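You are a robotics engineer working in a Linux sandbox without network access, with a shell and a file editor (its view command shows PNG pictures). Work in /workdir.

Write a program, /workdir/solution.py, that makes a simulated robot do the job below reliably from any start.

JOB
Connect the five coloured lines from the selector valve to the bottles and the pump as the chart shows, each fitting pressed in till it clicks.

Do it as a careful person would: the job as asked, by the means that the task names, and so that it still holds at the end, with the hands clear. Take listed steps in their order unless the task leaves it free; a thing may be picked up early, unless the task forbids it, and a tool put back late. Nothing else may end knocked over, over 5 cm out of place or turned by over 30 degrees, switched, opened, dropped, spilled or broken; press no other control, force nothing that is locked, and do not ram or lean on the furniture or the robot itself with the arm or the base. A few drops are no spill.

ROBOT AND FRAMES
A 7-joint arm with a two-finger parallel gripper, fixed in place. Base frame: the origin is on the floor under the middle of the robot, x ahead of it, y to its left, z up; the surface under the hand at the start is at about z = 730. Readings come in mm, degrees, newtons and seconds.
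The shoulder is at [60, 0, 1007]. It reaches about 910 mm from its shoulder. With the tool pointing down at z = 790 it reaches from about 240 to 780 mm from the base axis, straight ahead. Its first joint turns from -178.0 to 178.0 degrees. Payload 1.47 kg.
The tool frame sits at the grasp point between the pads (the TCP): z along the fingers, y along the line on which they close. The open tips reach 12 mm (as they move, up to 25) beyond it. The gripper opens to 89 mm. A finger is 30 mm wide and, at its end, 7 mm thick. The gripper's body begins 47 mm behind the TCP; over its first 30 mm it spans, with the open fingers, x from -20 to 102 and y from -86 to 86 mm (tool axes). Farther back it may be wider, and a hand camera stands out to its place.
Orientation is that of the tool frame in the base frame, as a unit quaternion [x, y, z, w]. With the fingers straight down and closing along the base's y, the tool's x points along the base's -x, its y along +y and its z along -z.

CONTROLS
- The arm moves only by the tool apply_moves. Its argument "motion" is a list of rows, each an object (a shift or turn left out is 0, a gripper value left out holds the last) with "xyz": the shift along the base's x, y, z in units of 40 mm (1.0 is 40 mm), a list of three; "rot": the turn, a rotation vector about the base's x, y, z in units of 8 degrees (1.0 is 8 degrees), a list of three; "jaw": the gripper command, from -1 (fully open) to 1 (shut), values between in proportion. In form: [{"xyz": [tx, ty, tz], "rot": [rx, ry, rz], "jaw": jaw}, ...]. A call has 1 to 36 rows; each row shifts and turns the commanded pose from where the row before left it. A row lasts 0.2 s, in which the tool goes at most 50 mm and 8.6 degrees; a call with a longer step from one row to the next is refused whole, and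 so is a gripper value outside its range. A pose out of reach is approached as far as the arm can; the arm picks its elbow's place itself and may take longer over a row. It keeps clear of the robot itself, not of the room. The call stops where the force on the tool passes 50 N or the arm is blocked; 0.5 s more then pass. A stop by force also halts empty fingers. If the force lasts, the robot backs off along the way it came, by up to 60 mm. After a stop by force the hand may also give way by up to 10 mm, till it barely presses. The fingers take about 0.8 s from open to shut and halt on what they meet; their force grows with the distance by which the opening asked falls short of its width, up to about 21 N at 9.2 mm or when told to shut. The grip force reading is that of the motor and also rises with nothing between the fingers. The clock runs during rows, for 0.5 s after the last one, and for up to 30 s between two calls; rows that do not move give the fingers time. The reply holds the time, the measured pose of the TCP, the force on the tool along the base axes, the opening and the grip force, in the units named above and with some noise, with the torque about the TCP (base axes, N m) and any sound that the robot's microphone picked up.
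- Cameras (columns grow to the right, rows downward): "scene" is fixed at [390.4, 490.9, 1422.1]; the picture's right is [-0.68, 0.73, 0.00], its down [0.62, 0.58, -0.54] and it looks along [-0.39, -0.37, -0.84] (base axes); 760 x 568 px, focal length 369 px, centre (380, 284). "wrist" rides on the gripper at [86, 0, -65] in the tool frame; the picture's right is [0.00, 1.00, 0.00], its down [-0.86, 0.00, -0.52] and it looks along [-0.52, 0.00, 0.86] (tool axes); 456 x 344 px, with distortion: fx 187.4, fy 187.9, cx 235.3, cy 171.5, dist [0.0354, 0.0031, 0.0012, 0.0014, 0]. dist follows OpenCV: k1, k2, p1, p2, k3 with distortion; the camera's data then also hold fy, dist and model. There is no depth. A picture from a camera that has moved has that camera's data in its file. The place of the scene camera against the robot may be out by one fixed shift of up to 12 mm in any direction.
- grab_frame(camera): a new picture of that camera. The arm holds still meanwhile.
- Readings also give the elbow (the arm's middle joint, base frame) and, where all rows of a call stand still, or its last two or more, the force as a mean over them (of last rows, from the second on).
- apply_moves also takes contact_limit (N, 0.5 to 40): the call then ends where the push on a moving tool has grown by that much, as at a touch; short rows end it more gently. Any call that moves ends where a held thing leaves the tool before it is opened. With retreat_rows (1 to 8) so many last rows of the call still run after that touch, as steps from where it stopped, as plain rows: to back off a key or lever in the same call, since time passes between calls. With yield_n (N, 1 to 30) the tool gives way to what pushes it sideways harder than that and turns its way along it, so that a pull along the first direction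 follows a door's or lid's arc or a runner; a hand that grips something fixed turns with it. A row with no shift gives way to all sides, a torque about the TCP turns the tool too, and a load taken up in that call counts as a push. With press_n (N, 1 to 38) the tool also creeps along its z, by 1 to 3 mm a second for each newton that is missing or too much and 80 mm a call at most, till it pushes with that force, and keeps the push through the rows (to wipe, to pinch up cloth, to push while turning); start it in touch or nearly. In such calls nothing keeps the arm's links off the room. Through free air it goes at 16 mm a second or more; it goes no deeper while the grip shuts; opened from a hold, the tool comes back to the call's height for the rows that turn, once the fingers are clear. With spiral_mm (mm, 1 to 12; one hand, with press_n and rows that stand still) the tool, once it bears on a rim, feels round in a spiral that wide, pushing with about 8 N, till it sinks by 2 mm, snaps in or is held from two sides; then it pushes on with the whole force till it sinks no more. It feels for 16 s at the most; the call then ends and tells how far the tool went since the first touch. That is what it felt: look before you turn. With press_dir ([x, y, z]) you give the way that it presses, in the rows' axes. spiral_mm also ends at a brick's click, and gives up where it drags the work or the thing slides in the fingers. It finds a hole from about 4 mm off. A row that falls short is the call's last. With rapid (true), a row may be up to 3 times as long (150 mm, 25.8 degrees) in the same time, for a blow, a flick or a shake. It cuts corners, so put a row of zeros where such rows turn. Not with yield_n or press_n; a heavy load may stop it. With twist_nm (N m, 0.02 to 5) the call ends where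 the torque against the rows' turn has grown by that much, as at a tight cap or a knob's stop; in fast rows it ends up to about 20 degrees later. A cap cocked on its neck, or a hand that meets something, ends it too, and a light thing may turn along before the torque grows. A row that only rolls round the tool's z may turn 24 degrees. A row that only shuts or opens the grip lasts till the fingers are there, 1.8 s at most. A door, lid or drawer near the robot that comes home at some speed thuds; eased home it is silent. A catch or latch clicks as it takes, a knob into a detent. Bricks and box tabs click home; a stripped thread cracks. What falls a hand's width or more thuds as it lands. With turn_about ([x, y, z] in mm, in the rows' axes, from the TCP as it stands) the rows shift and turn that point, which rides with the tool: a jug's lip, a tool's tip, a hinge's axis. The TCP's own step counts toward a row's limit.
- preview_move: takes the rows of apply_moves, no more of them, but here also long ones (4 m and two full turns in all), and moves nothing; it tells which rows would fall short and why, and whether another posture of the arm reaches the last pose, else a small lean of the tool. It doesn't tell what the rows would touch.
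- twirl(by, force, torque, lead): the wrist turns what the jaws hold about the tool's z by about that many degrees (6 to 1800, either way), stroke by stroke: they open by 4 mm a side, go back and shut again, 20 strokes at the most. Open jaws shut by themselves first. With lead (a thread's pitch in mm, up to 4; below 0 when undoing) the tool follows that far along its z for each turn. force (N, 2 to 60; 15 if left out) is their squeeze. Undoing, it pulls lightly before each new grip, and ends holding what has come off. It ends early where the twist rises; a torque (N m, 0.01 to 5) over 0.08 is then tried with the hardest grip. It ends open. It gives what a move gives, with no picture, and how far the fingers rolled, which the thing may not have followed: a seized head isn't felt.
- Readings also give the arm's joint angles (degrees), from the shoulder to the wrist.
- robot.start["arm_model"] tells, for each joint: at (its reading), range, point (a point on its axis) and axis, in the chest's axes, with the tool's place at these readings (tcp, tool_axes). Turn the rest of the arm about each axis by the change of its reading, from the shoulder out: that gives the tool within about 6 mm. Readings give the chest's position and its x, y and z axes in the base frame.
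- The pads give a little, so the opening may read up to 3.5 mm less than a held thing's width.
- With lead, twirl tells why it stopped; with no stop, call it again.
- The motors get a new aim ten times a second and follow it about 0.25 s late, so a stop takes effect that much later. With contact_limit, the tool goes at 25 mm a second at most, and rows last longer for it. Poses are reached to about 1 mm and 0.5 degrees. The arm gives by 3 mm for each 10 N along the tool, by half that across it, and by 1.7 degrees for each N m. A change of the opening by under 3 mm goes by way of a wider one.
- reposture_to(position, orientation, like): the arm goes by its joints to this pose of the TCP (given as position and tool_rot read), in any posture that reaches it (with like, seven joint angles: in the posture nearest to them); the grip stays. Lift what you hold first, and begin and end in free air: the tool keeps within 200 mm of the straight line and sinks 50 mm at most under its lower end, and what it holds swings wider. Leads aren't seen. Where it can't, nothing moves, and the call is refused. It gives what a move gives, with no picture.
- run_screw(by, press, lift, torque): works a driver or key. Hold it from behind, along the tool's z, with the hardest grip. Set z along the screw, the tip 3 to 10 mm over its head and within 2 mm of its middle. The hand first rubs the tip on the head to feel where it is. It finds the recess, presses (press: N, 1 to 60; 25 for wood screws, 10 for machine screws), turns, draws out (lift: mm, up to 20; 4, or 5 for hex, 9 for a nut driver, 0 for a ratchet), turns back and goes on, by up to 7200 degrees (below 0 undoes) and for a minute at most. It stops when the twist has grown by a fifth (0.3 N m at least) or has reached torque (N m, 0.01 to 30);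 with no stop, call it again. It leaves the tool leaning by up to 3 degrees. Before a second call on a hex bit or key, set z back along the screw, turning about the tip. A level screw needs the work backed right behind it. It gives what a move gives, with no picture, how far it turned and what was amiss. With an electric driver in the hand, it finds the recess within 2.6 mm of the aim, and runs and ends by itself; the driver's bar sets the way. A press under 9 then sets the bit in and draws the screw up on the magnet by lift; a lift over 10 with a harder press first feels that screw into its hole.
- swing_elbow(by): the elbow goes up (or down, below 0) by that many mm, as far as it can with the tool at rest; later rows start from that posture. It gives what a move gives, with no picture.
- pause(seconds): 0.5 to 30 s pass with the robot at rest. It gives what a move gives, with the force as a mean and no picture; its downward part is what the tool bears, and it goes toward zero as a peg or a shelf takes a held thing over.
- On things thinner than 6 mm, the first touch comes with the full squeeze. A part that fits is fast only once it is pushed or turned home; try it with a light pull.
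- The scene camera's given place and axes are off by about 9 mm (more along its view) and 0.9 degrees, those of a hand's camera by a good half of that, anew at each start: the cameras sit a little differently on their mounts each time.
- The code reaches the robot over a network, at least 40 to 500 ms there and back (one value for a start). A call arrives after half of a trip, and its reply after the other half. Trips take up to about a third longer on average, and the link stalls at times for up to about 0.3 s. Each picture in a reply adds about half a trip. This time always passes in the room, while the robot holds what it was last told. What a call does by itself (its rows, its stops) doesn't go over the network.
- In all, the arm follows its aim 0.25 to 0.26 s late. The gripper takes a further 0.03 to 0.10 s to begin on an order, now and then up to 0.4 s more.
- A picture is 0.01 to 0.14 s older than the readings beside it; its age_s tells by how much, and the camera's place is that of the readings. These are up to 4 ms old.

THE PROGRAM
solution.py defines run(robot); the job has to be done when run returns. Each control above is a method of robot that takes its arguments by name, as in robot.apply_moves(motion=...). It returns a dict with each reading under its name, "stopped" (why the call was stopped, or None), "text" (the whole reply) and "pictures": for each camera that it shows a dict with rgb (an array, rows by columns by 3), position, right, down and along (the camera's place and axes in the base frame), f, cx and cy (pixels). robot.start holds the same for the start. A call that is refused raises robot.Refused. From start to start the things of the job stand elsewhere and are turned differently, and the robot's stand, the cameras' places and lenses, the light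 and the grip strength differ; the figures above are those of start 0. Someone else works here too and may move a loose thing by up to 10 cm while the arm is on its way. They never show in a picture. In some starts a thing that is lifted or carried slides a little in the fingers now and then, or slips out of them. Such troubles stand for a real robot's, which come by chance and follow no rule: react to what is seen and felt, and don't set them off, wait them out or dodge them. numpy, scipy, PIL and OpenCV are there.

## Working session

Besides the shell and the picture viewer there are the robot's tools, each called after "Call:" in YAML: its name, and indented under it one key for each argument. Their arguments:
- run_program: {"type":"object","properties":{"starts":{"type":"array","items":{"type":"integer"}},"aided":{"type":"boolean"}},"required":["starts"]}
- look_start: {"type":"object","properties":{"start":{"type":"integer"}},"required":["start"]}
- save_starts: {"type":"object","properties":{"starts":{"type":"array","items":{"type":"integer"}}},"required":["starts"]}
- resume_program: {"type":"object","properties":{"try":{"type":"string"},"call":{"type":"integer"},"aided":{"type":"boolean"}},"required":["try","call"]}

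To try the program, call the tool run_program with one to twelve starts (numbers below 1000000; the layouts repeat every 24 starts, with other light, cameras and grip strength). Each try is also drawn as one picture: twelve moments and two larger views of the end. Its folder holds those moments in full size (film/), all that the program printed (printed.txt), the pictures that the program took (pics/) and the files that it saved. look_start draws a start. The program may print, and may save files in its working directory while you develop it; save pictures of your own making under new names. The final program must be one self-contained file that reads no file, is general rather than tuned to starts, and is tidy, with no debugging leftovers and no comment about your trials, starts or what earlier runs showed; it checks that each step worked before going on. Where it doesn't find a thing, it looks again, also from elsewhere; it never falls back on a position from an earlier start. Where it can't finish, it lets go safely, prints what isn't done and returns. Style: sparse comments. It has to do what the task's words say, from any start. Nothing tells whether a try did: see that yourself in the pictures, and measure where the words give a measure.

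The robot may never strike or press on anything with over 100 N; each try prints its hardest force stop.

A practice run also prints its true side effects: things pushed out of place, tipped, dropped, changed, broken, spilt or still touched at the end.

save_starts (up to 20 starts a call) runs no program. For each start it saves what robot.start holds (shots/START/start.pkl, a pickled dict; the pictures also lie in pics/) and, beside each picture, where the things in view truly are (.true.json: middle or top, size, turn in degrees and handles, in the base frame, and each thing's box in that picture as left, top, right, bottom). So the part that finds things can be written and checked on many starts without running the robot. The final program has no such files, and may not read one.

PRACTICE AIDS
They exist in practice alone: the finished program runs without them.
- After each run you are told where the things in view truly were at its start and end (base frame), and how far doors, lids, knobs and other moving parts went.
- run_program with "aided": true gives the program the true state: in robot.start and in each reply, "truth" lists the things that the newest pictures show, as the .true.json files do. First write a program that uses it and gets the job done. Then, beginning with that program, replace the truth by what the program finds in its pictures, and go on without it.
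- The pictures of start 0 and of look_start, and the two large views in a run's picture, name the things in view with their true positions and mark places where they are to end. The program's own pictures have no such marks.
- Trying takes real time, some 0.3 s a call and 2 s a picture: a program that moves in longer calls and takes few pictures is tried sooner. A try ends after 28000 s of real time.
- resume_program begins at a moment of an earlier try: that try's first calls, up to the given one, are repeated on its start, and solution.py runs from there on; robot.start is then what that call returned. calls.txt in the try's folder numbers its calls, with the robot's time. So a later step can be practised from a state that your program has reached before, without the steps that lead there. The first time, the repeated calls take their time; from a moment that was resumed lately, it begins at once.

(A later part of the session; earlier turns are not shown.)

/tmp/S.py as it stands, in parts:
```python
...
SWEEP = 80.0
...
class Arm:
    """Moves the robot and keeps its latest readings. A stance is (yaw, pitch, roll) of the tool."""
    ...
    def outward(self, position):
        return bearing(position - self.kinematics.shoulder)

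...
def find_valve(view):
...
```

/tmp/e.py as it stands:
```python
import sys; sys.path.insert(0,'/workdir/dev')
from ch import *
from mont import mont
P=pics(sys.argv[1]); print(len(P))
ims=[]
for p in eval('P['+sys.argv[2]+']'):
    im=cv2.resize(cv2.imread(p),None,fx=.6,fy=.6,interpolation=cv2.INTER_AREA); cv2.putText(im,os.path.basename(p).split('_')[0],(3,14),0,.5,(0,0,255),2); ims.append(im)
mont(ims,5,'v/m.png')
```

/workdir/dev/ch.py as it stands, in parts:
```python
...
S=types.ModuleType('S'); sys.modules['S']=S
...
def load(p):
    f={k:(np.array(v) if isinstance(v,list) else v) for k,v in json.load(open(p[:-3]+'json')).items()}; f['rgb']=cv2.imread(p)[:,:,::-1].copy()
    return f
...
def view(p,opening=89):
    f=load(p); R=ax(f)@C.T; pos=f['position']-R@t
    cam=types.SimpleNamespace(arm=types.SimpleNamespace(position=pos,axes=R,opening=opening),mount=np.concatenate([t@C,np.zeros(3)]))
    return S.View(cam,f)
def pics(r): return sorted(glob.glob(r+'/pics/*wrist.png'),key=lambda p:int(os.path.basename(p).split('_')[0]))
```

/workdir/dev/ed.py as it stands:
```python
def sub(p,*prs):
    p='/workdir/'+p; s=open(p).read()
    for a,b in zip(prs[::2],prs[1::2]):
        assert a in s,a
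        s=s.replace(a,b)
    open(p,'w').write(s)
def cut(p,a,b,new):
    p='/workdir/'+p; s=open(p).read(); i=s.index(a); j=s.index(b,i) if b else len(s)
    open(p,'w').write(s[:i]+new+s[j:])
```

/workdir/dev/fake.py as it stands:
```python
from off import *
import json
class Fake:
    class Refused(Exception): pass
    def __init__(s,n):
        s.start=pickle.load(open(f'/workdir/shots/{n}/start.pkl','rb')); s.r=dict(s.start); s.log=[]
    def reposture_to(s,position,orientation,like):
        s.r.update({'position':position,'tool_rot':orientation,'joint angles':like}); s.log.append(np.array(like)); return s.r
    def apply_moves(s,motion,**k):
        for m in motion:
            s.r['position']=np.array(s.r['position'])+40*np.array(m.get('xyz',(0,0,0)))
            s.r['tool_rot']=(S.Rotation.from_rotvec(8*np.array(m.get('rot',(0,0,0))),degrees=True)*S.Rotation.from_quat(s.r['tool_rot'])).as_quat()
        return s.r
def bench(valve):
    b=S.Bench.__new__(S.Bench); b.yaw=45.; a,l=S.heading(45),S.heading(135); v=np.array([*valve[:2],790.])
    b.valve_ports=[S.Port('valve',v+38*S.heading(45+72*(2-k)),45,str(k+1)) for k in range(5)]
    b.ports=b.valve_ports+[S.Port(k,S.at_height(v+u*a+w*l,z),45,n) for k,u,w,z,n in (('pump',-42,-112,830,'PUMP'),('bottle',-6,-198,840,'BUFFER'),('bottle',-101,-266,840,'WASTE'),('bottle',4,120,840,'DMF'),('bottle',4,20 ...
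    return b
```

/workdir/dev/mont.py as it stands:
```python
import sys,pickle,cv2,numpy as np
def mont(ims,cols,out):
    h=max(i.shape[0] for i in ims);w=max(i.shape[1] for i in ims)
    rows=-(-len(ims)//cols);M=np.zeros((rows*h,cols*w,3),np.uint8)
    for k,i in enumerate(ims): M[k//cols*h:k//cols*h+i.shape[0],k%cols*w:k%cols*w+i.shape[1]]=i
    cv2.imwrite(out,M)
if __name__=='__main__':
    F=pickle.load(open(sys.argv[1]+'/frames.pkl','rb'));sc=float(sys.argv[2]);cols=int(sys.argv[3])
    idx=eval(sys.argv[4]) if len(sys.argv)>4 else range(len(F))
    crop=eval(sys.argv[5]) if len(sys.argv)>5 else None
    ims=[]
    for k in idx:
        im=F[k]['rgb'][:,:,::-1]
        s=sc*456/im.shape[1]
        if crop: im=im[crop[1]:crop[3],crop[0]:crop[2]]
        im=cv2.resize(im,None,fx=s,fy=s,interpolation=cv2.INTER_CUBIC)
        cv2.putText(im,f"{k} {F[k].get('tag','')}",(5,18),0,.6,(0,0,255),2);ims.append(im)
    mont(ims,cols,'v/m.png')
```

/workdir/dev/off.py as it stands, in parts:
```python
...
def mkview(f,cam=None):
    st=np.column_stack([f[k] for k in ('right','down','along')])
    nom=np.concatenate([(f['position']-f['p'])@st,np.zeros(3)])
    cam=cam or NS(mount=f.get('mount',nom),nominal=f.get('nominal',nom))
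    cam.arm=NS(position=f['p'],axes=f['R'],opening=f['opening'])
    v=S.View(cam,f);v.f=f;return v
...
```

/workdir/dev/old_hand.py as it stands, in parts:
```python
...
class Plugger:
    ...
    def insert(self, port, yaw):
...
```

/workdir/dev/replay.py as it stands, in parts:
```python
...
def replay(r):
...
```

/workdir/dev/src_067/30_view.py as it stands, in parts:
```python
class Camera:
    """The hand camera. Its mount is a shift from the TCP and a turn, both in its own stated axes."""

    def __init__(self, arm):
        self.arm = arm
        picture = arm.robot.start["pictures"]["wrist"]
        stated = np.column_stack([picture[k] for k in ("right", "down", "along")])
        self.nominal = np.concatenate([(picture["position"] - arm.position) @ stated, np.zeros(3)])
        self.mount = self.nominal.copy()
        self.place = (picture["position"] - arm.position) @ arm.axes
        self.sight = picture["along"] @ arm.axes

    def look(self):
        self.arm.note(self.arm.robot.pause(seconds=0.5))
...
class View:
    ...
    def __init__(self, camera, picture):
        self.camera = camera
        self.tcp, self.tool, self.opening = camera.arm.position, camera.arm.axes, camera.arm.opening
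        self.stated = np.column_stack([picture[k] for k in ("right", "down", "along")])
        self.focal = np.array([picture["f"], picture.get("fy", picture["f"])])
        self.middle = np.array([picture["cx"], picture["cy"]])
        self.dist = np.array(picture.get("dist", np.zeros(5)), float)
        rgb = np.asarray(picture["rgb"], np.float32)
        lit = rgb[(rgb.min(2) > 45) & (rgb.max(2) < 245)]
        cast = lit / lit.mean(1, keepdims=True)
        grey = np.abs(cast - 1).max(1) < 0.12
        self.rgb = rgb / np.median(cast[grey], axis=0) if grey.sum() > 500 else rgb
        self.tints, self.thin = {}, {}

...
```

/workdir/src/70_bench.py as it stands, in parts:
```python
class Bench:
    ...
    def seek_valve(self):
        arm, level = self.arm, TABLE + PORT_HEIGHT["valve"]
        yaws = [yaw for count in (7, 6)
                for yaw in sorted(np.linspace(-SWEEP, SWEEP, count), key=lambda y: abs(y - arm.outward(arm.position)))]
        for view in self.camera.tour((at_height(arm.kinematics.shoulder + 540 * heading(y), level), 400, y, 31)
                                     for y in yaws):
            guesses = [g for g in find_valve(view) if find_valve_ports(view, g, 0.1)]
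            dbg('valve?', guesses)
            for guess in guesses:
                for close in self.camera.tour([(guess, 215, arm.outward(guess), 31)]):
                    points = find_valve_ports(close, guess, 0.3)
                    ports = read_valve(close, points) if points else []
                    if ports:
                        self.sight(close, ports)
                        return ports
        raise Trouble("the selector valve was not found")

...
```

Call:
run_program:
  starts: [4248,4249,4250,4251,4252,4253,4254,4255,4256,4257,4258,4259]

```text
start 4248: the program ran to its end; ended at 1535 s after 1008 calls; force stops 0; side effects: none; picture: runs/068_start4248/film.png
truly, at the start (base frame, mm): red line middle [60.0, 425.0, 732.0]; red fitting middle [208.0, 290.0, 736.0], turned 48.0 degrees; white line middle [133.0, 443.0, 732.0]; white fitting middle [282.0, 309.0, 736.0], turned 48.0 degrees; yellow line middle [102.0, 498.0, 732.0]; yellow fitting middle [243.0, 356.0, 736.0], turned 45.0 degrees; blue line middle [136.0, 515.0, 732.0]; blue fitting middle [278.0, 374.0, 736.0], turned 45.0 degrees; green line middle [151.0, 562.0, 732.0]; green fitting middle [294.0, 422.0, 736.0], turned 46.0 degrees; tip rack middle [569.0, 279.0, 757.0], turned -45.0 degrees
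truly, at the end (base frame, mm): red line middle [230.0, 648.0, 850.0]; red fitting middle [155.0, 685.0, 850.0], turned 69.0 degrees; red fitting middle [220.0, 631.0, 800.0], turned -113.0 degrees; white line middle [330.0, 580.0, 885.0]; white fitting middle [264.0, 624.0, 800.0], turned 8.0 degrees; white fitting middle [287.0, 489.0, 840.0], turned -139.0 degrees; yellow line middle [356.0, 467.0, 864.0]; yellow fitting middle [271.0, 580.0, 800.0], turned 8.0 degrees; yellow fitting middle [353.0, 339.0, 850.0], turned -169.0 degrees; blue line middle [144.0, 680.0, 816.0]; blue fitting middle [95.0, 745.0, 850.0], turned 68.0 degrees; blue fitting middle [199.0, 592.0, 800.0], turned -74.0 degrees; green line middle [292.0, 509.0, 862.0]; green fitting middle [372.0, 453.0, 850.0], turned 51.0 degrees; green fitting middle [231.0, 560.0, 800.0], turned -126.0 degrees
All five lines are connected.

start 4249: the program ran to its end; ended at 1471 s after 984 calls; force stops 0; side effects: none; picture: runs/068_start4249/film.png
truly, at the start (base frame, mm): red line middle [202.0, 430.0, 732.0]; red fitting middle [64.0, 576.0, 736.0], turned 43.0 degrees; red fitting middle [339.0, 284.0, 736.0], turned 43.0 degrees; white line middle [225.0, 463.0, 732.0]; white fitting middle [84.0, 605.0, 736.0], turned 45.0 degrees; white fitting middle [367.0, 322.0, 736.0], turned 45.0 degrees; yellow line middle [243.0, 498.0, 732.0]; yellow fitting middle [102.0, 639.0, 736.0], turned 45.0 degrees; yellow fitting middle [385.0, 356.0, 736.0], turned 45.0 degrees; blue line middle [278.0, 515.0, 732.0]; blue fitting middle [136.0, 657.0, 736.0], turned 45.0 degrees; blue fitting middle [419.0, 374.0, 736.0], turned 45.0 degrees; green line middle [292.0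, 557.0, 732.0]; green fitting middle [146.0, 695.0, 736.0], turned 47.0 degrees; green fitting middle [437.0, 420.0, 736.0], turned 47.0 degrees
truly, at the end (base frame, mm): red line middle [373.0, 648.0, 858.0]; red fitting middle [296.0, 685.0, 850.0], turned 68.0 degrees; red fitting middle [361.0, 631.0, 800.0], turned -119.0 degrees; white line middle [470.0, 583.0, 889.0]; white fitting middle [405.0, 624.0, 800.0], turned 9.0 degrees; white fitting middle [428.0, 489.0, 841.0], turned -139.0 degrees; yellow line middle [433.0, 450.0, 870.0]; yellow fitting middle [412.0, 580.0, 800.0], turned 53.0 degrees; yellow fitting middle [494.0, 339.0, 850.0], turned -77.0 degrees; blue line middle [283.0, 688.0, 822.0]; blue fitting middle [236.0, 745.0, 850.0], turned 69.0 degrees; blue fitting middle [341.0, 592.0, 800.0], turned -37.0 degrees; green line middle [448.0, 496.0, 850.0]; green fitting middle [514.0, 453.0, 850.0], turned 61.0 degrees; green fitting middle [372.0, 560.0, 800.0], turned -178.0 degrees
All five lines are connected.

start 4250: the program ran to its end; ended at 77 s after 59 calls; force stops 0; side effects: none; picture: runs/068_start4250/film.png
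truly, at the start (base frame, mm): red line middle [156.0, 410.0, 732.0]; red fitting middle [297.0, 269.0, 736.0], turned 45.0 degrees; white line middle [218.0, 373.0, 732.0]; white fitting middle [91.0, 527.0, 736.0], turned 40.0 degrees; white fitting middle [346.0, 220.0, 736.0], turned 40.0 degrees; yellow line middle [189.0, 459.0, 733.0]; yellow fitting middle [334.0, 322.0, 737.0], turned 47.0 degrees; blue line middle [240.0, 422.0, 732.0]; blue fitting middle [118.0, 580.0, 736.0], turned 38.0 degrees; blue fitting middle [362.0, 263.0, 736.0], turned 38.0 degrees; green line middle [273.0, 504.0, 732.0]; green fitting middle [135.0, 649.0, 736.0], turned 44.0 degrees; green fitting middle [411.0, 359.0, 736.0], turned 44.0 degrees
truly, at the end (base frame, mm): red line middle [156.0, 410.0, 732.0]; white line middle [218.0, 373.0, 732.0]; yellow line middle [189.0, 459.0, 733.0]; blue line middle [240.0, 422.0, 732.0]; green line middle [273.0, 504.0, 732.0]
Stopped: the selector valve was not found
Not connected: the red, yellow, green, blue, white line(s).

start 4251: the program ran to its end; ended at 1337 s after 1009 calls; force stops 0; side effects: none; picture: runs/068_start4251/film.png
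truly, at the start (base frame, mm): red line middle [138.0, 409.0, 732.0]; red fitting middle [8.0, 560.0, 736.0], turned 41.0 degrees; red fitting middle [269.0, 258.0, 736.0], turned 41.0 degrees; white line middle [262.0, 456.0, 733.0]; white fitting middle [153.0, 624.0, 736.0], turned 37.0 degrees; white fitting middle [364.0, 284.0, 736.0], turned 32.0 degrees; yellow line middle [161.0, 459.0, 732.0]; yellow fitting middle [32.0, 612.0, 736.0], turned 40.0 degrees; yellow fitting middle [290.0, 307.0, 736.0], turned 40.0 degrees; blue line middle [206.0, 516.0, 732.0]; blue fitting middle [66.0, 657.0, 736.0], turned 44.0 degrees; blue fitting middle [346.0, 377.0, 736.0], turned 36.0 degrees; green line middle [237.0, 559.0, 732.0]; green fitting middle [104.0, 709.0, 736.0], turned 42.0 degrees; green fitting middle [369.0, 410.0, 736.0], turned 42.0 degrees
truly, at the end (base frame, mm): red line middle [325.0, 669.0, 875.0]; red fitting middle [226.0, 685.0, 850.0], turned 67.0 degrees; red fitting middle [290.0, 631.0, 800.0], turned -120.0 degrees; white line middle [362.0, 575.0, 836.0]; white fitting middle [357.0, 489.0, 840.0], turned 39.0 degrees; white fitting middle [335.0, 624.0, 800.0], turned -158.0 degrees; yellow line middle [427.0, 470.0, 860.0]; yellow fitting middle [341.0, 580.0, 800.0], turned 51.0 degrees; yellow fitting middle [423.0, 339.0, 850.0], turned -168.0 degrees; blue line middle [216.0, 680.0, 816.0]; blue fitting middle [165.0, 745.0, 850.0], turned 68.0 degrees; blue fitting middle [270.0, 591.0, 800.0], turned -81.0 degrees; green line middle [381.0, 490.0, 825.0]; green fitting middle [302.0, 560.0, 800.0], turned -90.0 degrees; green fitting middle [443.0, 453.0, 851.0], turned -124.0 degrees; line chart middle [493.0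, 687.0, 863.0], turned -61.0 degrees
All five lines are connected.

start 4252: the program ran to its end; ended at 1335 s after 1023 calls; force stops 0; side effects: none; picture: runs/068_start4252/film.png
truly, at the start (base frame, mm): red line middle [148.0, 445.0, 732.0]; red fitting middle [1.0, 581.0, 736.0], turned 47.0 degrees; red fitting middle [296.0, 310.0, 736.0], turned 48.0 degrees; white line middle [112.0, 502.0, 732.0]; white fitting middle [-29.0, 643.0, 736.0], turned 44.0 degrees; white fitting middle [253.0, 361.0, 736.0], turned 43.0 degrees; yellow line middle [137.0, 527.0, 732.0]; yellow fitting middle [-6.0, 668.0, 736.0], turned 45.0 degrees; yellow fitting middle [281.0, 389.0, 736.0], turned 48.0 degrees; blue line middle [172.0, 551.0, 732.0]; blue fitting middle [30.0, 692.0, 736.0], turned 45.0 degrees; blue fitting middle [313.0, 409.0, 736.0], turned 45.0 degrees; green line middle [196.0, 600.0, 732.0]; green fitting middle [62.0, 748.0, 736.0], turned 42.0 degrees; green fitting middle [331.0, 452.0, 736.0], turned 42.0 degrees; tip rack middle [605.0, 315.0, 757.0], turned -45.0 degrees
truly, at the end (base frame, mm): red line middle [266.0, 674.0, 845.0]; red fitting middle [190.0, 720.0, 850.0], turned 68.0 degrees; red fitting middle [255.0, 667.0, 800.0], turned -113.0 degrees; white line middle [350.0, 624.0, 900.0]; white fitting middle [299.0, 660.0, 800.0], turned 54.0 degrees; white fitting middle [322.0, 524.0, 840.0], turned -133.0 degrees; yellow line middle [393.0, 507.0, 860.0]; yellow fitting middle [306.0, 616.0, 800.0], turned 54.0 degrees; yellow fitting middle [388.0, 374.0, 850.0], turned -161.0 degrees; blue line middle [180.0, 719.0, 823.0]; blue fitting middle [130.0, 780.0, 850.0], turned 67.0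 degrees; blue fitting middle [235.0, 627.0, 800.0], turned -76.0 degrees; green line middle [355.0, 526.0, 825.0]; green fitting middle [266.0, 595.0, 800.0], turned -75.0 degrees; green fitting middle [408.0, 489.0, 850.0], turned -122.0 degrees
All five lines are connected.

start 4253: the program ran to its end; ended at 1552 s after 997 calls; force stops 0; side effects: none; picture: runs/068_start4253/film.png
truly, at the start (base frame, mm): red line middle [168.0, 441.0, 732.0]; red fitting middle [33.0, 589.0, 736.0], turned 42.0 degrees; red fitting middle [303.0, 294.0, 736.0], turned 42.0 degrees; white line middle [255.0, 425.0, 732.0]; white fitting middle [122.0, 573.0, 736.0], turned 42.0 degrees; white fitting middle [389.0, 276.0, 736.0], turned 42.0 degrees; yellow line middle [224.0, 498.0, 732.0]; yellow fitting middle [81.0, 637.0, 736.0], turned 46.0 degrees; yellow fitting middle [367.0, 358.0, 736.0], turned 46.0 degrees; blue line middle [259.0, 519.0, 732.0]; blue fitting middle [113.0, 655.0, 736.0], turned 47.0 degrees; blue fitting middle [406.0, 383.0, 736.0], turned 47.0 degrees; green line middle [304.0, 551.0, 732.0]; green fitting middle [167.0, 697.0, 736.0], turned 43.0 degrees; green fitting middle [442.0, 406.0, 736.0], turned 43.0 degrees
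truly, at the end (base frame, mm): red line middle [372.0, 648.0, 854.0]; red fitting middle [296.0, 685.0, 850.0], turned 68.0 degrees; red fitting middle [361.0, 631.0, 800.0], turned -121.0 degrees; white line middle [468.0, 585.0, 885.0]; white fitting middle [405.0, 624.0, 800.0], turned 53.0 degrees; white fitting middle [428.0, 489.0, 840.0], turned -140.0 degrees; yellow line middle [445.0, 457.0, 827.0]; yellow fitting middle [412.0, 580.0, 800.0], turned 53.0 degrees; yellow fitting middle [494.0, 339.0, 850.0], turned -78.0 degrees; blue line middle [282.0, 688.0, 822.0]; blue fitting middle [236.0, 745.0, 850.0], turned 68.0 degrees; blue fitting middle [340.0, 591.0, 800.0], turned -37.0 degrees; green line middle [457.0, 471.0, 836.0]; green fitting middle [514.0, 453.0, 850.0], turned 50.0 degrees; green fitting middle [372.0, 560.0, 800.0], turned 2.0 degrees
All five lines are connected.

start 4254: the program ran to its end; ended at 1484 s after 960 calls; force stops 0; side effects: none; picture: runs/068_start4254/film.png
truly, at the start (base frame, mm): red line middle [-6.0, 476.0, 732.0]; red fitting middle [-154.0, 610.0, 736.0], turned 48.0 degrees; red fitting middle [143.0, 342.0, 736.0], turned 48.0 degrees; white line middle [79.0, 451.0, 732.0]; white fitting middle [-62.0, 592.0, 736.0], turned 45.0 degrees; white fitting middle [221.0, 311.0, 736.0], turned 45.0 degrees; yellow line middle [77.0, 513.0, 732.0]; yellow fitting middle [-59.0, 659.0, 736.0], turned 43.0 degrees; yellow fitting middle [214.0, 367.0, 736.0], turned 43.0 degrees; blue line middle [101.0, 551.0, 732.0]; blue fitting middle [-40.0, 692.0, 736.0], turned 45.0 degrees; blue fitting middle [243.0, 409.0, 736.0], turned 45.0 degrees; green line middle [138.0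, 590.0, 732.0]; green fitting middle [-3.0, 731.0, 736.0], turned 45.0 degrees; green fitting middle [279.0, 448.0, 736.0], turned 45.0 degrees
truly, at the end (base frame, mm): red line middle [196.0, 684.0, 848.0]; red fitting middle [120.0, 721.0, 850.0], turned 68.0 degrees; red fitting middle [184.0, 667.0, 800.0], turned -112.0 degrees; white line middle [287.0, 622.0, 894.0]; white fitting middle [229.0, 660.0, 800.0], turned 53.0 degrees; white fitting middle [251.0, 524.0, 840.0], turned -133.0 degrees; yellow line middle [323.0, 506.0, 859.0]; yellow fitting middle [236.0, 616.0, 800.0], turned 52.0 degrees; yellow fitting middle [317.0, 374.0, 850.0], turned -161.0 degrees; blue line middle [103.0, 721.0, 818.0]; blue fitting middle [59.0, 780.0, 850.0], turned 67.0 degrees; blue fitting middle [165.0, 627.0, 800.0], turned 68.0 degrees; green line middle [259.0, 551.0, 859.0]; green fitting middle [196.0, 595.0, 800.0], turned 61.0 degrees; green fitting middle [337.0, 488.0, 850.0], turned -118.0 degrees
All five lines are connected.

start 4255: the program ran to its end; ended at 1623 s after 982 calls; force stops 0; side effects: none; picture: runs/068_start4255/film.png
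truly, at the start (base frame, mm): red line middle [115.0, 421.0, 732.0]; red fitting middle [-20.0, 568.0, 736.0], turned 43.0 degrees; red fitting middle [251.0, 274.0, 736.0], turned 43.0 degrees; white line middle [120.0, 483.0, 732.0]; white fitting middle [-21.0, 625.0, 736.0], turned 45.0 degrees; white fitting middle [262.0, 342.0, 736.0], turned 45.0 degrees; yellow line middle [146.0, 525.0, 732.0]; yellow fitting middle [3.0, 666.0, 736.0], turned 45.0 degrees; yellow fitting middle [288.0, 384.0, 736.0], turned 45.0 degrees; blue line middle [172.0, 551.0, 732.0]; blue fitting middle [30.0, 692.0, 736.0], turned 45.0 degrees; blue fitting middle [313.0, 409.0, 736.0], turned 45.0 degrees; green line middle [214.0, 584.0, 732.0]; green fitting middle [76.0, 729.0, 736.0], turned 44.0 degrees; green fitting middle [353.0, 440.0, 736.0], turned 44.0 degrees; tip rack middle [605.0, 315.0, 757.0], turned -45.0 degrees
truly, at the end (base frame, mm): red line middle [266.0, 685.0, 849.0]; red fitting middle [190.0, 721.0, 850.0], turned 67.0 degrees; red fitting middle [255.0, 667.0, 800.0], turned -113.0 degrees; white line middle [363.0, 620.0, 884.0]; white fitting middle [299.0, 660.0, 800.0], turned 22.0 degrees; white fitting middle [322.0, 524.0, 840.0], turned -134.0 degrees; yellow line middle [382.0, 512.0, 885.0]; yellow fitting middle [306.0, 616.0, 800.0], turned 53.0 degrees; yellow fitting middle [388.0, 374.0, 850.0], turned -162.0 degrees; blue line middle [182.0, 714.0, 816.0]; blue fitting middle [130.0, 781.0, 850.0], turned 67.0 degrees; blue fitting middle [235.0, 627.0, 800.0], turned -75.0 degrees; green line middle [342.0, 543.0, 864.0]; green fitting middle [266.0, 595.0, 800.0], turned 17.0 degrees; green fitting middle [408.0, 489.0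, 850.0], turned -112.0 degrees
All five lines are connected.

start 4256: the program ran to its end; ended at 1445 s after 976 calls; force stops 0; side effects: none; picture: runs/068_start4256/film.png
truly, at the start (base frame, mm): red line middle [97.0, 458.0, 732.0]; red fitting middle [-46.0, 598.0, 736.0], turned 46.0 degrees; red fitting middle [241.0, 319.0, 736.0], turned 46.0 degrees; white line middle [168.0, 467.0, 732.0]; white fitting middle [27.0, 607.0, 736.0], turned 46.0 degrees; white fitting middle [319.0, 337.0, 736.0], turned 45.0 degrees; yellow line middle [127.0, 531.0, 733.0]; yellow fitting middle [-12.0, 673.0, 736.0], turned 45.0 degrees; yellow fitting middle [223.0, 363.0, 736.0], turned 11.0 degrees; blue line middle [172.0, 551.0, 732.0]; blue fitting middle [30.0, 692.0, 736.0], turned 45.0 degrees; blue fitting middle [313.0, 409.0, 736.0], turned 45.0 degrees; green line middle [189.0, 585.0, 732.0]; green fitting middle [48.0, 727.0, 736.0], turned 45.0 degrees; green fitting middle [331.0, 444.0, 736.0], turned 45.0 degrees
truly, at the end (base frame, mm): red line middle [266.0, 685.0, 852.0]; red fitting middle [190.0, 721.0, 850.0], turned 68.0 degrees; red fitting middle [255.0, 667.0, 800.0], turned -114.0 degrees; white line middle [353.0, 629.0, 890.0]; white fitting middle [299.0, 660.0, 800.0], turned 54.0 degrees; white fitting middle [322.0, 524.0, 840.0], turned -134.0 degrees; yellow line middle [394.0, 510.0, 865.0]; yellow fitting middle [306.0, 616.0, 800.0], turned 54.0 degrees; yellow fitting middle [388.0, 374.0, 850.0], turned -162.0 degrees; blue line middle [182.0, 715.0, 816.0]; blue fitting middle [130.0, 781.0, 850.0], turned 67.0 degrees; blue fitting middle [235.0, 627.0, 800.0], turned -73.0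 degrees; green line middle [364.0, 556.0, 865.0]; green fitting middle [266.0, 595.0, 800.0], turned 8.0 degrees; green fitting middle [408.0, 489.0, 850.0], turned -127.0 degrees
All five lines are connected.

start 4257: the program ran to its end; ended at 1649 s after 991 calls; force stops 0; side effects: none; picture: runs/068_start4257/film.png
truly, at the start (base frame, mm): red line middle [129.0, 424.0, 732.0]; red fitting middle [-14.0, 564.0, 736.0], turned 46.0 degrees; red fitting middle [272.0, 284.0, 736.0], turned 46.0 degrees; white line middle [155.0, 463.0, 732.0]; white fitting middle [13.0, 605.0, 736.0], turned 45.0 degrees; white fitting middle [296.0, 322.0, 736.0], turned 45.0 degrees; yellow line middle [173.0, 498.0, 732.0]; yellow fitting middle [31.0, 639.0, 736.0], turned 45.0 degrees; yellow fitting middle [314.0, 356.0, 736.0], turned 45.0 degrees; blue line middle [204.0, 516.0, 732.0]; blue fitting middle [61.0, 656.0, 736.0], turned 46.0 degrees; blue fitting middle [347.0, 377.0, 736.0], turned 46.0 degrees; green line middle [233.0, 551.0, 732.0]; green fitting middle [88.0, 689.0, 736.0], turned 46.0 degrees; green fitting middle [378.0, 414.0, 736.0], turned 46.0 degrees
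truly, at the end (base frame, mm): red line middle [302.0, 648.0, 853.0]; red fitting middle [226.0, 685.0, 850.0], turned 67.0 degrees; red fitting middle [290.0, 631.0, 800.0], turned -119.0 degrees; white line middle [394.0, 586.0, 893.0]; white fitting middle [335.0, 624.0, 800.0], turned 54.0 degrees; white fitting middle [357.0, 489.0, 840.0], turned -141.0 degrees; yellow line middle [428.0, 468.0, 864.0]; yellow fitting middle [342.0, 580.0, 800.0], turned 10.0 degrees; yellow fitting middle [424.0, 339.0, 850.0], turned -168.0 degrees; blue line middle [211.0, 688.0, 819.0]; blue fitting middle [165.0, 745.0, 850.0], turned 68.0 degrees; blue fitting middle [270.0, 591.0, 800.0], turned -36.0 degrees; green line middle [392.0, 490.0, 824.0]; green fitting middle [302.0, 560.0, 800.0], turned -44.0 degrees; green fitting middle [443.0, 453.0, 850.0], turned -119.0 degrees
All five lines are connected.

start 4258: the program ran to its end; ended at 1806 s after 1071 calls; force stops 0; side effects: none; picture: runs/068_start4258/film.png
truly, at the start (base frame, mm): red line middle [298.0, 352.0, 732.0]; red fitting middle [159.0, 495.0, 736.0], turned 44.0 degrees; red fitting middle [437.0, 208.0, 736.0], turned 44.0 degrees; white line middle [246.0, 433.0, 732.0]; white fitting middle [112.0, 581.0, 736.0], turned 42.0 degrees; white fitting middle [380.0, 284.0, 736.0], turned 42.0 degrees; yellow line middle [279.0, 462.0, 732.0]; yellow fitting middle [137.0, 604.0, 736.0], turned 45.0 degrees; yellow fitting middle [420.0, 321.0, 736.0], turned 45.0 degrees; blue line middle [313.0, 480.0, 732.0]; blue fitting middle [172.0, 622.0, 736.0], turned 45.0 degrees; blue fitting middle [455.0, 339.0, 736.0], turned 45.0 degrees; green line middle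 [350.0, 520.0, 732.0]; green fitting middle [212.0, 665.0, 736.0], turned 44.0 degrees; green fitting middle [488.0, 375.0, 736.0], turned 44.0 degrees; tip rack middle [746.0, 244.0, 757.0], turned -45.0 degrees
truly, at the end (base frame, mm): red line middle [432.0, 638.0, 863.0]; red fitting middle [332.0, 650.0, 850.0], turned 64.0 degrees; red fitting middle [396.0, 596.0, 800.0], turned -164.0 degrees; white line middle [444.0, 555.0, 845.0]; white fitting middle [441.0, 589.0, 800.0], turned 67.0 degrees; white fitting middle [463.0, 453.0, 840.0], turned -148.0 degrees; yellow line middle [472.0, 411.0, 825.0]; yellow fitting middle [448.0, 545.0, 800.0], turned 40.0 degrees; yellow fitting middle [529.0, 303.0, 850.0], turned -84.0 degrees; blue line middle [322.0, 649.0, 822.0]; blue fitting middle [272.0, 710.0, 850.0], turned 66.0 degrees; blue fitting middle [376.0, 556.0, 800.0], turned -89.0 degrees; green line middle [493.0, 455.0, 820.0]; green fitting middle [549.0, 418.0, 850.0], turned 68.0 degrees; green fitting middle [408.0, 525.0, 800.0], turned 90.0 degrees
All five lines are connected.

start 4259: the program ran to its end; ended at 1455 s after 1045 calls; force stops 0; side effects: none; picture: runs/068_start4259/film.png
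truly, at the start (base frame, mm): red line middle [175.0, 373.0, 732.0]; red fitting middle [30.0, 511.0, 736.0], turned 46.0 degrees; red fitting middle [320.0, 235.0, 736.0], turned 46.0 degrees; white line middle [225.0, 392.0, 732.0]; white fitting middle [84.0, 534.0, 736.0], turned 45.0 degrees; white fitting middle [367.0, 251.0, 736.0], turned 45.0 degrees; yellow line middle [243.0, 427.0, 732.0]; yellow fitting middle [102.0, 568.0, 736.0], turned 45.0 degrees; yellow fitting middle [385.0, 286.0, 736.0], turned 45.0 degrees; blue line middle [278.0, 445.0, 732.0]; blue fitting middle [136.0, 586.0, 736.0], turned 45.0 degrees; blue fitting middle [419.0, 303.0, 736.0], turned 45.0 degrees; green line middle [295.0, 479.0, 732.0]; green fitting middle [154.0, 621.0, 736.0], turned 45.0 degrees; green fitting middle [437.0, 338.0, 736.0], turned 45.0 degrees
truly, at the end (base frame, mm): red line middle [374.0, 577.0, 858.0]; red fitting middle [296.0, 615.0, 850.0], turned 62.0 degrees; red fitting middle [361.0, 561.0, 800.0], turned -120.0 degrees; white line middle [472.0, 512.0, 884.0]; white fitting middle [406.0, 554.0, 800.0], turned 47.0 degrees; white fitting middle [428.0, 418.0, 840.0], turned -153.0 degrees; yellow line middle [439.0, 375.0, 823.0]; yellow fitting middle [412.0, 509.0, 800.0], turned -5.0 degrees; yellow fitting middle [494.0, 268.0, 850.0], turned -77.0 degrees; blue line middle [284.0, 616.0, 818.0]; blue fitting middle [236.0, 675.0, 850.0], turned 67.0 degrees; blue fitting middle [341.0, 521.0, 800.0], turned -50.0 degrees; green line middle [454.0, 419.0, 823.0]; green fitting middle [514.0, 383.0, 851.0], turned 50.0 degrees; green fitting middle [372.0, 489.0, 800.0], turned 84.0 degrees
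All five lines are connected.
```

```bash
cd /workdir && cp solution.py dev/final_068.py && cp -r src dev/src_068 && python3 /tmp/e.py runs/068_start4250 0:20; cat dev/replay.py; cat dev/ch.py | head -30
```

```text
11
# rebuild bench and views of a final-build run from its pictures
from fake import *
ax=lambda f:np.column_stack([f[k] for k in ('right','down','along')])
def replay(r):
    n=int(r.split('start')[-1]); rob=Fake(n); d=rob.start
    R0=S.Rotation.from_quat(d['tool_rot']).as_matrix(); w=d['pictures']['wrist']
    C=R0.T@ax(w); t=R0.T@(np.array(w['position'])-d['position'])
    P=sorted(glob.glob(r+'/pics/*wrist.png'),key=lambda p:int(os.path.basename(p).split('_')[0]))
    arm=S.Arm(rob); cam=S.Camera(arm); k=[0]
    def mk(i,opening):
        f={a:(np.array(v) if isinstance(v,list) else v) for a,v in json.load(open(P[i][:-3]+'json')).items()}; f['rgb']=cv2.imread(P[i])[:,:,::-1].copy()
        keep=arm.position,arm.axes,arm.opening
        arm.axes=ax(f)@C.T; arm.position=f['position']-arm.axes@t; arm.opening=opening
        v=S.View(cam,f); v.name=os.path.basename(P[i]).split('_')[0]; arm.position,arm.axes,arm.opening=keep; return v
    def look():
        k[0]+=1; return mk(k[0],89)
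    cam.look=look; S.info=lambda **k:None
    b=S.Bench(arm,cam); b.uv=lambda p:((np.array(p)-S.at_height(b.valve,730))@S.turn(b.yaw*S.UP)).round()
    first=S.Survey([look() for _ in range(3)],b,dict.fromkeys(S.COLOURS,2))
    return arm,b,S.Planner(arm,b,first),lambda i:mk(i,23),len(P)
import sys,glob,json,os,pickle,types,cv2,numpy as np
src=''.join(open(f).read() for f in sorted(glob.glob('/workdir/src/*.py')))
S=types.ModuleType('S'); sys.modules['S']=S
S.dbg=lambda *a,**k:None; S.info=S.dbg
exec(compile(src,'S','exec'),S.__dict__)
ax=lambda f:np.column_stack([f[k] for k in ('right','down','along')])
def load(p):
    f={k:(np.array(v) if isinstance(v,list) else v) for k,v in json.load(open(p[:-3]+'json')).items()}; f['rgb']=cv2.imread(p)[:,:,::-1].copy()
    return f
C=np.array([[0,1,0],[-.856,0,-.517],[-.517,0,.856]]).T; t=np.array([86,0,-65.])
def view(p,opening=89):
    f=load(p); R=ax(f)@C.T; pos=f['position']-R@t
    cam=types.SimpleNamespace(arm=types.SimpleNamespace(position=pos,axes=R,opening=opening),mount=np.concatenate([t@C,np.zeros(3)]))
    return S.View(cam,f)
def pics(r): return sorted(glob.glob(r+'/pics/*wrist.png'),key=lambda p:int(os.path.basename(p).split('_')[0]))
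```

View /workdir/v/m.png

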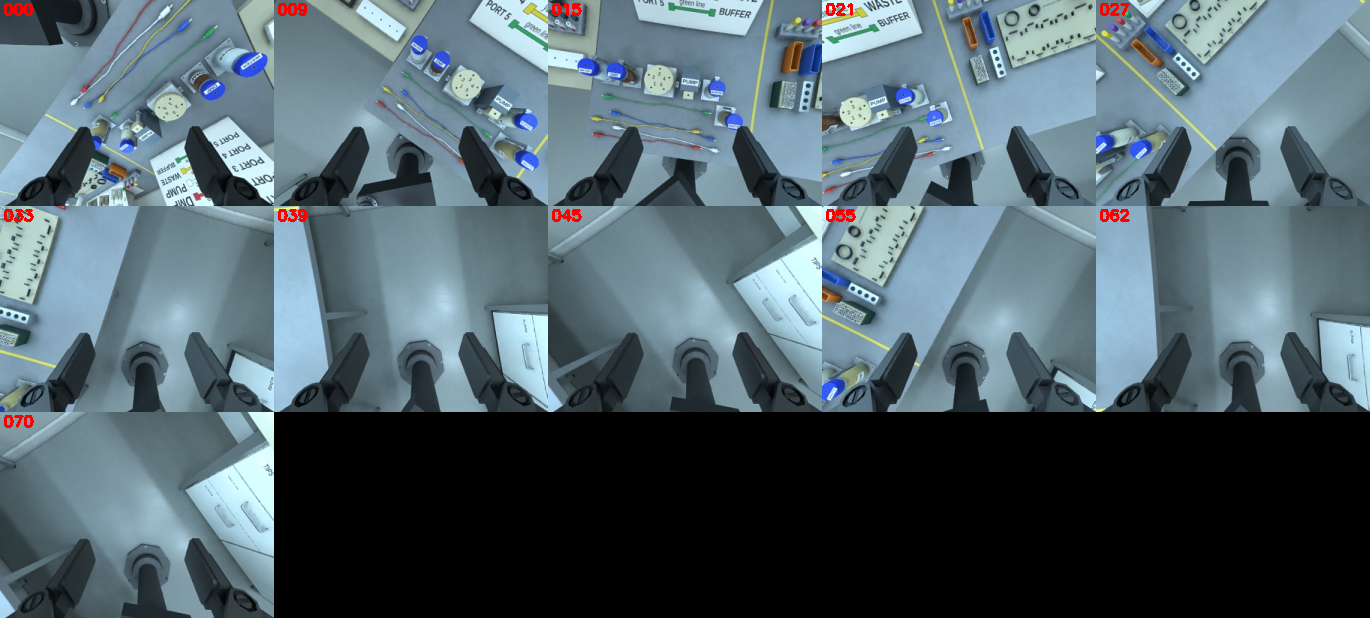

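Call:
save_starts:
  starts: [4250]

```text
shots/4250: start.pkl, pics/000_scene.true.json, pics/000_wrist.true.json
```

```bash
cd /workdir && cat > /tmp/c.py <<'E'
import sys; sys.path.insert(0,'dev')
from ch import *
np.set_printoptions(precision=3,suppress=True)
def casts(rgb):
    rgb=rgb.astype(np.float32); lit=rgb[(rgb.min(2)>45)&(rgb.max(2)<245)]; c=lit/lit.mean(1,keepdims=True)
    g=np.abs(c-1).max(1)<.12; old=np.median(c[g],0)
    m=np.median(c[np.abs(c-1).max(1)<.3],0); new=np.median(c[np.abs(c-m).max(1)<.1],0)
    return old,new,g.mean()
for p in pics('runs/068_start4250')[:5]:
    v=view(p); print(*casts(load(p)['rgb']), len(S.find_valve(v)))
rows=[]
for p in glob.glob('shots/*/pics/000_wrist.png')+glob.glob('runs/06[0-8]*/pics/000_wrist.png')+glob.glob('runs/059*/pics/000_wrist.png'):
    im=cv2.imread(p)[:,:,::-1]
    o,n,g=casts(im); rows.append((np.abs(n-1).max(),p.split('/')[1],o,n,round(g,2),int(np.median(im))))
rows.sort(key=lambda r:-r[0])
for r in rows[:14]: print(*r[1:])
print(len(rows)); N=np.array([r[3] for r in rows]); print(N.mean(0),N.std(0),N.min(0),N.max(0)); print(np.percentile([r[5] for r in rows],[0,5,50,95,100]))
E
python3 /tmp/c.py
```

```text
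[0.922 1.058 1.021] [0.835 1.023 1.145] 0.13814087560669147 0
[0.936 1.06  1.002] [0.847 1.031 1.117] 0.13374284407576212 0
[0.923 1.056 1.022] [0.834 1.023 1.146] 0.1441950405702586 0
[0.918 1.067 1.015] [0.83  1.022 1.149] 0.1607969440491349 0
[0.91  1.065 1.025] [0.829 1.027 1.149] 0.08031004262382714 0
4250 [0.922 1.058 1.021] [0.835 1.023 1.145] 0.14 134
068_start4250 [0.922 1.058 1.021] [0.835 1.023 1.145] 0.14 134
059_start4207 [0.906 1.038 1.057] [0.849 1.028 1.121] 0.15 127
3043 [1.106 0.978 0.914] [1.146 0.985 0.87 ] 0.09 111
060_start4217 [1.074 1.021 0.901] [1.076 1.023 0.898] 0.83 145
3047 [0.911 1.021 1.065] [0.909 1.02  1.066] 0.91 104
068_start4249 [0.915 1.006 1.076] [0.913 1.005 1.079] 0.93 117
3053 [0.923 1.035 1.039] [0.919 1.033 1.042] 0.96 115
059_start4206 [0.923 1.017 1.06 ] [0.922 1.017 1.061] 0.95 104
3038 [0.927 1.022 1.054] [0.926 1.021 1.055] 0.92 145
3061 [1.052 1.015 0.93 ] [1.052 1.016 0.929] 0.89 98
4243 [1.064 1.005 0.931] [1.065 1.005 0.929] 0.85 124
062_start4243 [1.064 1.005 0.931] [1.065 1.005 0.929] 0.85 124
3084 [1.055 1.014 0.932] [1.055 1.014 0.931] 0.91 90
226
[0.994 1.012 0.992] [0.036 0.01  0.036] [0.835 0.975 0.87 ] [1.146 1.037 1.145]
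[ 90.   104.   126.   162.75 180.  ]
```

```bash
cd /workdir && python3 - <<'E'
import sys; sys.path.insert(0,'dev')
from ed import *
sub('src/70_bench.py','''        yaws = [yaw for count in (7, 6)
                for yaw in sorted(np.linspace(-SWEEP, SWEEP, count), key=lambda y: abs(y - arm.outward(arm.position)))]
''','''        yaws = np.copysign(SWEEP, arm.position[1]) * np.append(np.linspace(1, -1, 7), np.linspace(-0.8, 0.8, 6))
''')
sub('src/30_view.py','''class Camera:
''','''def colour_cast(picture, guess, spread):
    """The colour that grey has in a picture, from the pixels within a spread of the guess."""
    rgb = np.asarray(picture["rgb"], np.float32)
    lit = rgb[(rgb.min(2) > 40) & (rgb.max(2) < 245)]
    casts = lit / lit.mean(1, keepdims=True)
    grey = np.abs(casts - guess).max(1) < spread
    return np.median(casts[grey], axis=0) if grey.sum() > 500 else guess


class Camera:
''','''        self.sight = picture["along"] @ arm.axes
''','''        self.sight = picture["along"] @ arm.axes
        self.cast = colour_cast(picture, 1.0, 0.35)
''')
cut('src/30_view.py','''        rgb = np.asarray(picture["rgb"], np.float32)
        lit = rgb[(rgb.min(2) > 45)''','''        self.tints, self.thin''','''        self.rgb = np.asarray(picture["rgb"], np.float32) / colour_cast(picture, camera.cast, 0.12)
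''')
sub('dev/off.py',"nominal=f.get('nominal',nom))","nominal=f.get('nominal',nom),cast=1.0)")
sub('dev/ch.py',"mount=np.concatenate([t@C,np.zeros(3)]))","mount=np.concatenate([t@C,np.zeros(3)]),cast=S.colour_cast(f,1.0,.35))")
sub('dev/replay.py',"def replay(r):","def replay(r,alter=lambda x:x):","    arm=S.Arm(rob);","    w['rgb']=alter(w['rgb']); arm=S.Arm(rob);","f['rgb']=cv2.imread(P[i])[:,:,::-1].copy()","f['rgb']=alter(cv2.imread(P[i])[:,:,::-1].copy())","    return arm,b,","    b.count=k[0]\n    return arm,b,")
E
cat dev/fake.py; cat src/50_read.py; sed -n 60,110p src/40_ports.py
```

```text
from off import *
import json
class Fake:
    class Refused(Exception): pass
    def __init__(s,n):
        s.start=pickle.load(open(f'/workdir/shots/{n}/start.pkl','rb')); s.r=dict(s.start); s.log=[]
    def reposture_to(s,position,orientation,like):
        s.r.update({'position':position,'tool_rot':orientation,'joint angles':like}); s.log.append(np.array(like)); return s.r
    def apply_moves(s,motion,**k):
        for m in motion:
            s.r['position']=np.array(s.r['position'])+40*np.array(m.get('xyz',(0,0,0)))
            s.r['tool_rot']=(S.Rotation.from_rotvec(8*np.array(m.get('rot',(0,0,0))),degrees=True)*S.Rotation.from_quat(s.r['tool_rot'])).as_quat()
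        return s.r
def bench(valve):
    b=S.Bench.__new__(S.Bench); b.yaw=45.; a,l=S.heading(45),S.heading(135); v=np.array([*valve[:2],790.])
    b.valve_ports=[S.Port('valve',v+38*S.heading(45+72*(2-k)),45,str(k+1)) for k in range(5)]
    b.ports=b.valve_ports+[S.Port(k,S.at_height(v+u*a+w*l,z),45,n) for k,u,w,z,n in (('pump',-42,-112,830,'PUMP'),('bottle',-6,-198,840,'BUFFER'),('bottle',-101,-266,840,'WASTE'),('bottle',4,120,840,'DMF'),('bottle',4,205,840,'WATER'))]
    return b
def lettering(text, width, height):
    """Ink of a text, stretched to a size in pixels, with a margin."""
    page = np.zeros((160, 110 * len(text)), np.uint8)
    cv2.putText(page, text, (15, 125), cv2.FONT_HERSHEY_SIMPLEX, 4, 255, 12)
    x, y, w, h = cv2.boundingRect(page)
    ink = cv2.resize(page[y:y + h, x:x + w], (width, height), interpolation=cv2.INTER_AREA)
    return cv2.GaussianBlur(np.pad(ink.astype(np.float32), 3), (0, 0), 1.2)


def likeness(ink, pattern):
    return float(cv2.matchTemplate(ink, pattern, cv2.TM_CCOEFF_NORMED).max())


def read_valve(view, points):
    """The valve's ports, named by the digits beside them."""
    digits = [lettering(d, 12 if d == "1" else 16, 23) for d in "12345"]
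    centre, readings = np.mean(points, 0), []
    scale = apart(points[0], centre) / PORT_CIRCLE
    for upright in bearing(points[0] - centre) + 36.0 * np.arange(10):
        inks = [-Plan(view, centre + 0.53 * (p - centre), 10 * scale, scale / 2, upright).rgb[..., 0] for p in points]
        table = np.array([[likeness(ink, digit) for digit in digits] for ink in inks])
        rows, order = linear_sum_assignment(table, maximize=True)
        readings.append((table[rows, order].mean(), wrap(upright), list(order)))
    dbg('digits', np.sort([r[0] for r in readings])[-2:])
    quality, upright, order = max(readings)
    return [Port("valve", p, upright, str(k + 1)) for p, k in zip(points, order)] if quality > 0.6 else []


def chart_bars(view):
    """The chart's coloured bars from the top down, each as its colour and the rays to its two ends."""
    options = []
    for colour in PAINT:
        count, blobs = cv2.connectedComponents((view.tint(colour) > 0.4).astype(np.uint8))
        options.append([])
        for blob in range(1, count):
            pixels = np.argwhere(blobs == blob)[:, ::-1]
            width, height = np.ptp(pixels, axis=0)
            if width > 30 and height < 0.7 * width and 0.04 < len(pixels) / width ** 2 < 0.2:
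                share = (pixels[:, 0] - pixels[:, 0].min()) / width
                options[-1].append((colour, view.rays([pixels[share < 0.12].mean(0), pixels[share > 0.88].mean(0)])))

    def crookedness(bars):
        ends = np.array([rays for _, rays in bars])
        return np.linalg.svd((ends - ends.mean(0)).transpose(1, 0, 2), compute_uv=False)[:, 1].sum()

    return sorted(min(itertools.product(*options), key=crookedness, default=[]), key=lambda bar: bar[1][0, 1])


def inked_part(ink):
    """The writing cut out of a patch; None if something reaches into it from the patch's edge."""
    blobs = ndimage.label(ink > (np.percentile(ink, 97) + np.median(ink)) / 2)[0]
    edge = np.append(blobs[[0, -1]], blobs[:, [0, -1]])
    foreign = np.isin(blobs, edge[edge > 0])
    x, y, w, h = cv2.boundingRect(((blobs > 0) & ~foreign).astype(np.uint8))
    whole = w > 2 * h > 30 and not foreign[y + h // 2].any() and not foreign[y:y + h, x:x + w].any()
    return ink[y:y + h, x:x + w] - np.median(ink) if whole else None


def read_chart(view):
    """The chart's rows as (colour, valve port, picture of the other port's name); empty if unsure."""
    bars = chart_bars(view)
    origin, axes = view.pose()
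    ink = (255 - view.rgb[..., 1]).astype(np.float32)
    digits = [[lettering(d, round(w * (0.8 if d == "1" else 1)), h) for w, h in ((13, 20), (15, 23))] for d in "12345"]
    best = (0.68, [])
    for white in range(5 if bars else 0):
        corners = np.float32([(x, row) for row in range(5) if row != white for x in (0, 1)])
        mapping = cv2.findHomography(corners, np.vstack([rays for _, rays in bars]))[0]

        def patch(row, left, right):
            grid = np.stack(np.meshgrid(np.arange(left, right, 1 / 140), row + np.linspace(-0.62, 0.3, 53)), -1)
            rays = cv2.perspectiveTransform(grid, mapping)
            return sample(ink, view.project(origin + 100 * (rays @ axes[:, :2].T + axes[:, 2])), 255)

        numbers = [patch(row, -0.36, -0.12) for row in range(5)]
        table = np.array([[max(likeness(number, size) for size in digit) for digit in digits] for number in numbers])
        rows, order = linear_sum_assignment(table, maximize=True)
        colours = [colour for colour, _ in bars]
        colours.insert(white, "white")
        words = [inked_part(patch(row, 1.11, 1.98)) for row in rows]
        if table[rows, order].min() > best[0] and all(word is not None for word in words):
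            best = (table[rows, order].min(), [(c, str(k + 1), w) for c, k, w in zip(colours, order, words)])
    dbg('chart', best[0], [r[:2] for r in best[1]])
    return best[1]


def label_likeness(view, port, word):
    """How well the label beside a port matches a word's picture."""
    offset, width = LABEL[port.kind]
    plan = Plan(view, port.point + offset * heading(port.yaw), width / 2, width / 100, port.yaw)
    ink = -plan.rgb[31:70, :, 1]
    return max(likeness(ink, cv2.GaussianBlur(np.pad(cv2.resize(word, size, interpolation=cv2.INTER_AREA), 2), (0, 0), 1))
               for size in itertools.product(range(60, 97, 3), range(14, 29, 2)))


        if kind == "bottle":
            shape = plan.ring_mean(face, 0, 24) - plan.ring_mean(face, 36, 44)
        else:
            shape = 2 * plan.ring_mean(face, 6, 10) - 1 - 0.6 * plan.ring_mean(face, 24, 30)
            ghost = origin + (valve - origin) * (plan.points[0, 0, 2] - origin[2]) / (valve[2] - origin[2])
            shape[np.linalg.norm(plan.points - ghost, axis=2) < 58] = 0
        score = np.where(shape > 0.5, bare_spots(plan, kind)[1], -1)
        ports += [Port(kind, plan.points[index]) for index in peaks(score * plan.seen, 0.1, 45)]
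    return ports


def locate_port(view, kind, near, slack):
    """The middle of a port's mouth on its own level, or None if it does not show plainly."""
    plan = Plan(view, near, slack + 12, 0.4)
    lack, score = bare_spots(plan, kind)
    found = peaks(score * plan.seen * (plan.radius <= slack), 0.3, 100)
    if not found:
        return None
    point = plan.points[found[0]]
    for _ in range(3):
        distance = np.linalg.norm(plan.points - point, axis=2)
        weight = np.clip(lack - 0.25, 0, 0.4) * (distance < 6)
        point = np.tensordot(weight, plan.points, 2) / weight.sum()
    return point if plan.seen[distance < 8].all() else None


def adjust(camera, ports, sightings):
    """Fits the camera's mount and the ports' places to sightings (view, port, pixel)."""
    guess = np.array([port.point for port in ports])

    def misfit(x):
        points = x[6:].reshape(-1, 3)
        errors = [(view.project(points[ports.index(port)], x[:6]) - pixel) / 0.25
                  for view, port, pixel in sightings]
        prior = (x[:6] - camera.nominal) / (6, 6, 12, 1, 1, 1)
        return np.concatenate(errors + [prior, (points - guess).ravel() / 40])

    fit = least_squares(misfit, np.concatenate([camera.mount, guess.ravel()]), loss="soft_l1", x_scale="jac")
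    camera.mount = fit.x[:6]
    for port, point in zip(ports, fit.x[6:].reshape(-1, 3)):
        port.point = point
    return 0.25 * float(np.median(np.abs(fit.fun[:2 * len(sightings)])))
```

Call:
save_starts:
  starts: [4248,4249,4251,4252,4253,4254,4255,4256,4257,4258,4259,4207,4217]

```text
shots/4248: start.pkl, pics/000_scene.true.json, pics/000_wrist.true.json
shots/4249: start.pkl, pics/000_scene.true.json, pics/000_wrist.true.json
shots/4251: start.pkl, pics/000_scene.true.json, pics/000_wrist.true.json
shots/4252: start.pkl, pics/000_scene.true.json, pics/000_wrist.true.json
shots/4253: start.pkl, pics/000_scene.true.json, pics/000_wrist.true.json
shots/4254: start.pkl, pics/000_scene.true.json, pics/000_wrist.true.json
shots/4255: start.pkl, pics/000_scene.true.json, pics/000_wrist.true.json
shots/4256: start.pkl, pics/000_scene.true.json, pics/000_wrist.true.json
shots/4257: start.pkl, pics/000_scene.true.json, pics/000_wrist.true.json
shots/4258: start.pkl, pics/000_scene.true.json, pics/000_wrist.true.json
shots/4259: start.pkl, pics/000_scene.true.json, pics/000_wrist.true.json
shots/4207: start.pkl, pics/000_scene.true.json, pics/000_wrist.true.json
shots/4217: start.pkl, pics/000_scene.true.json, pics/000_wrist.true.json
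```

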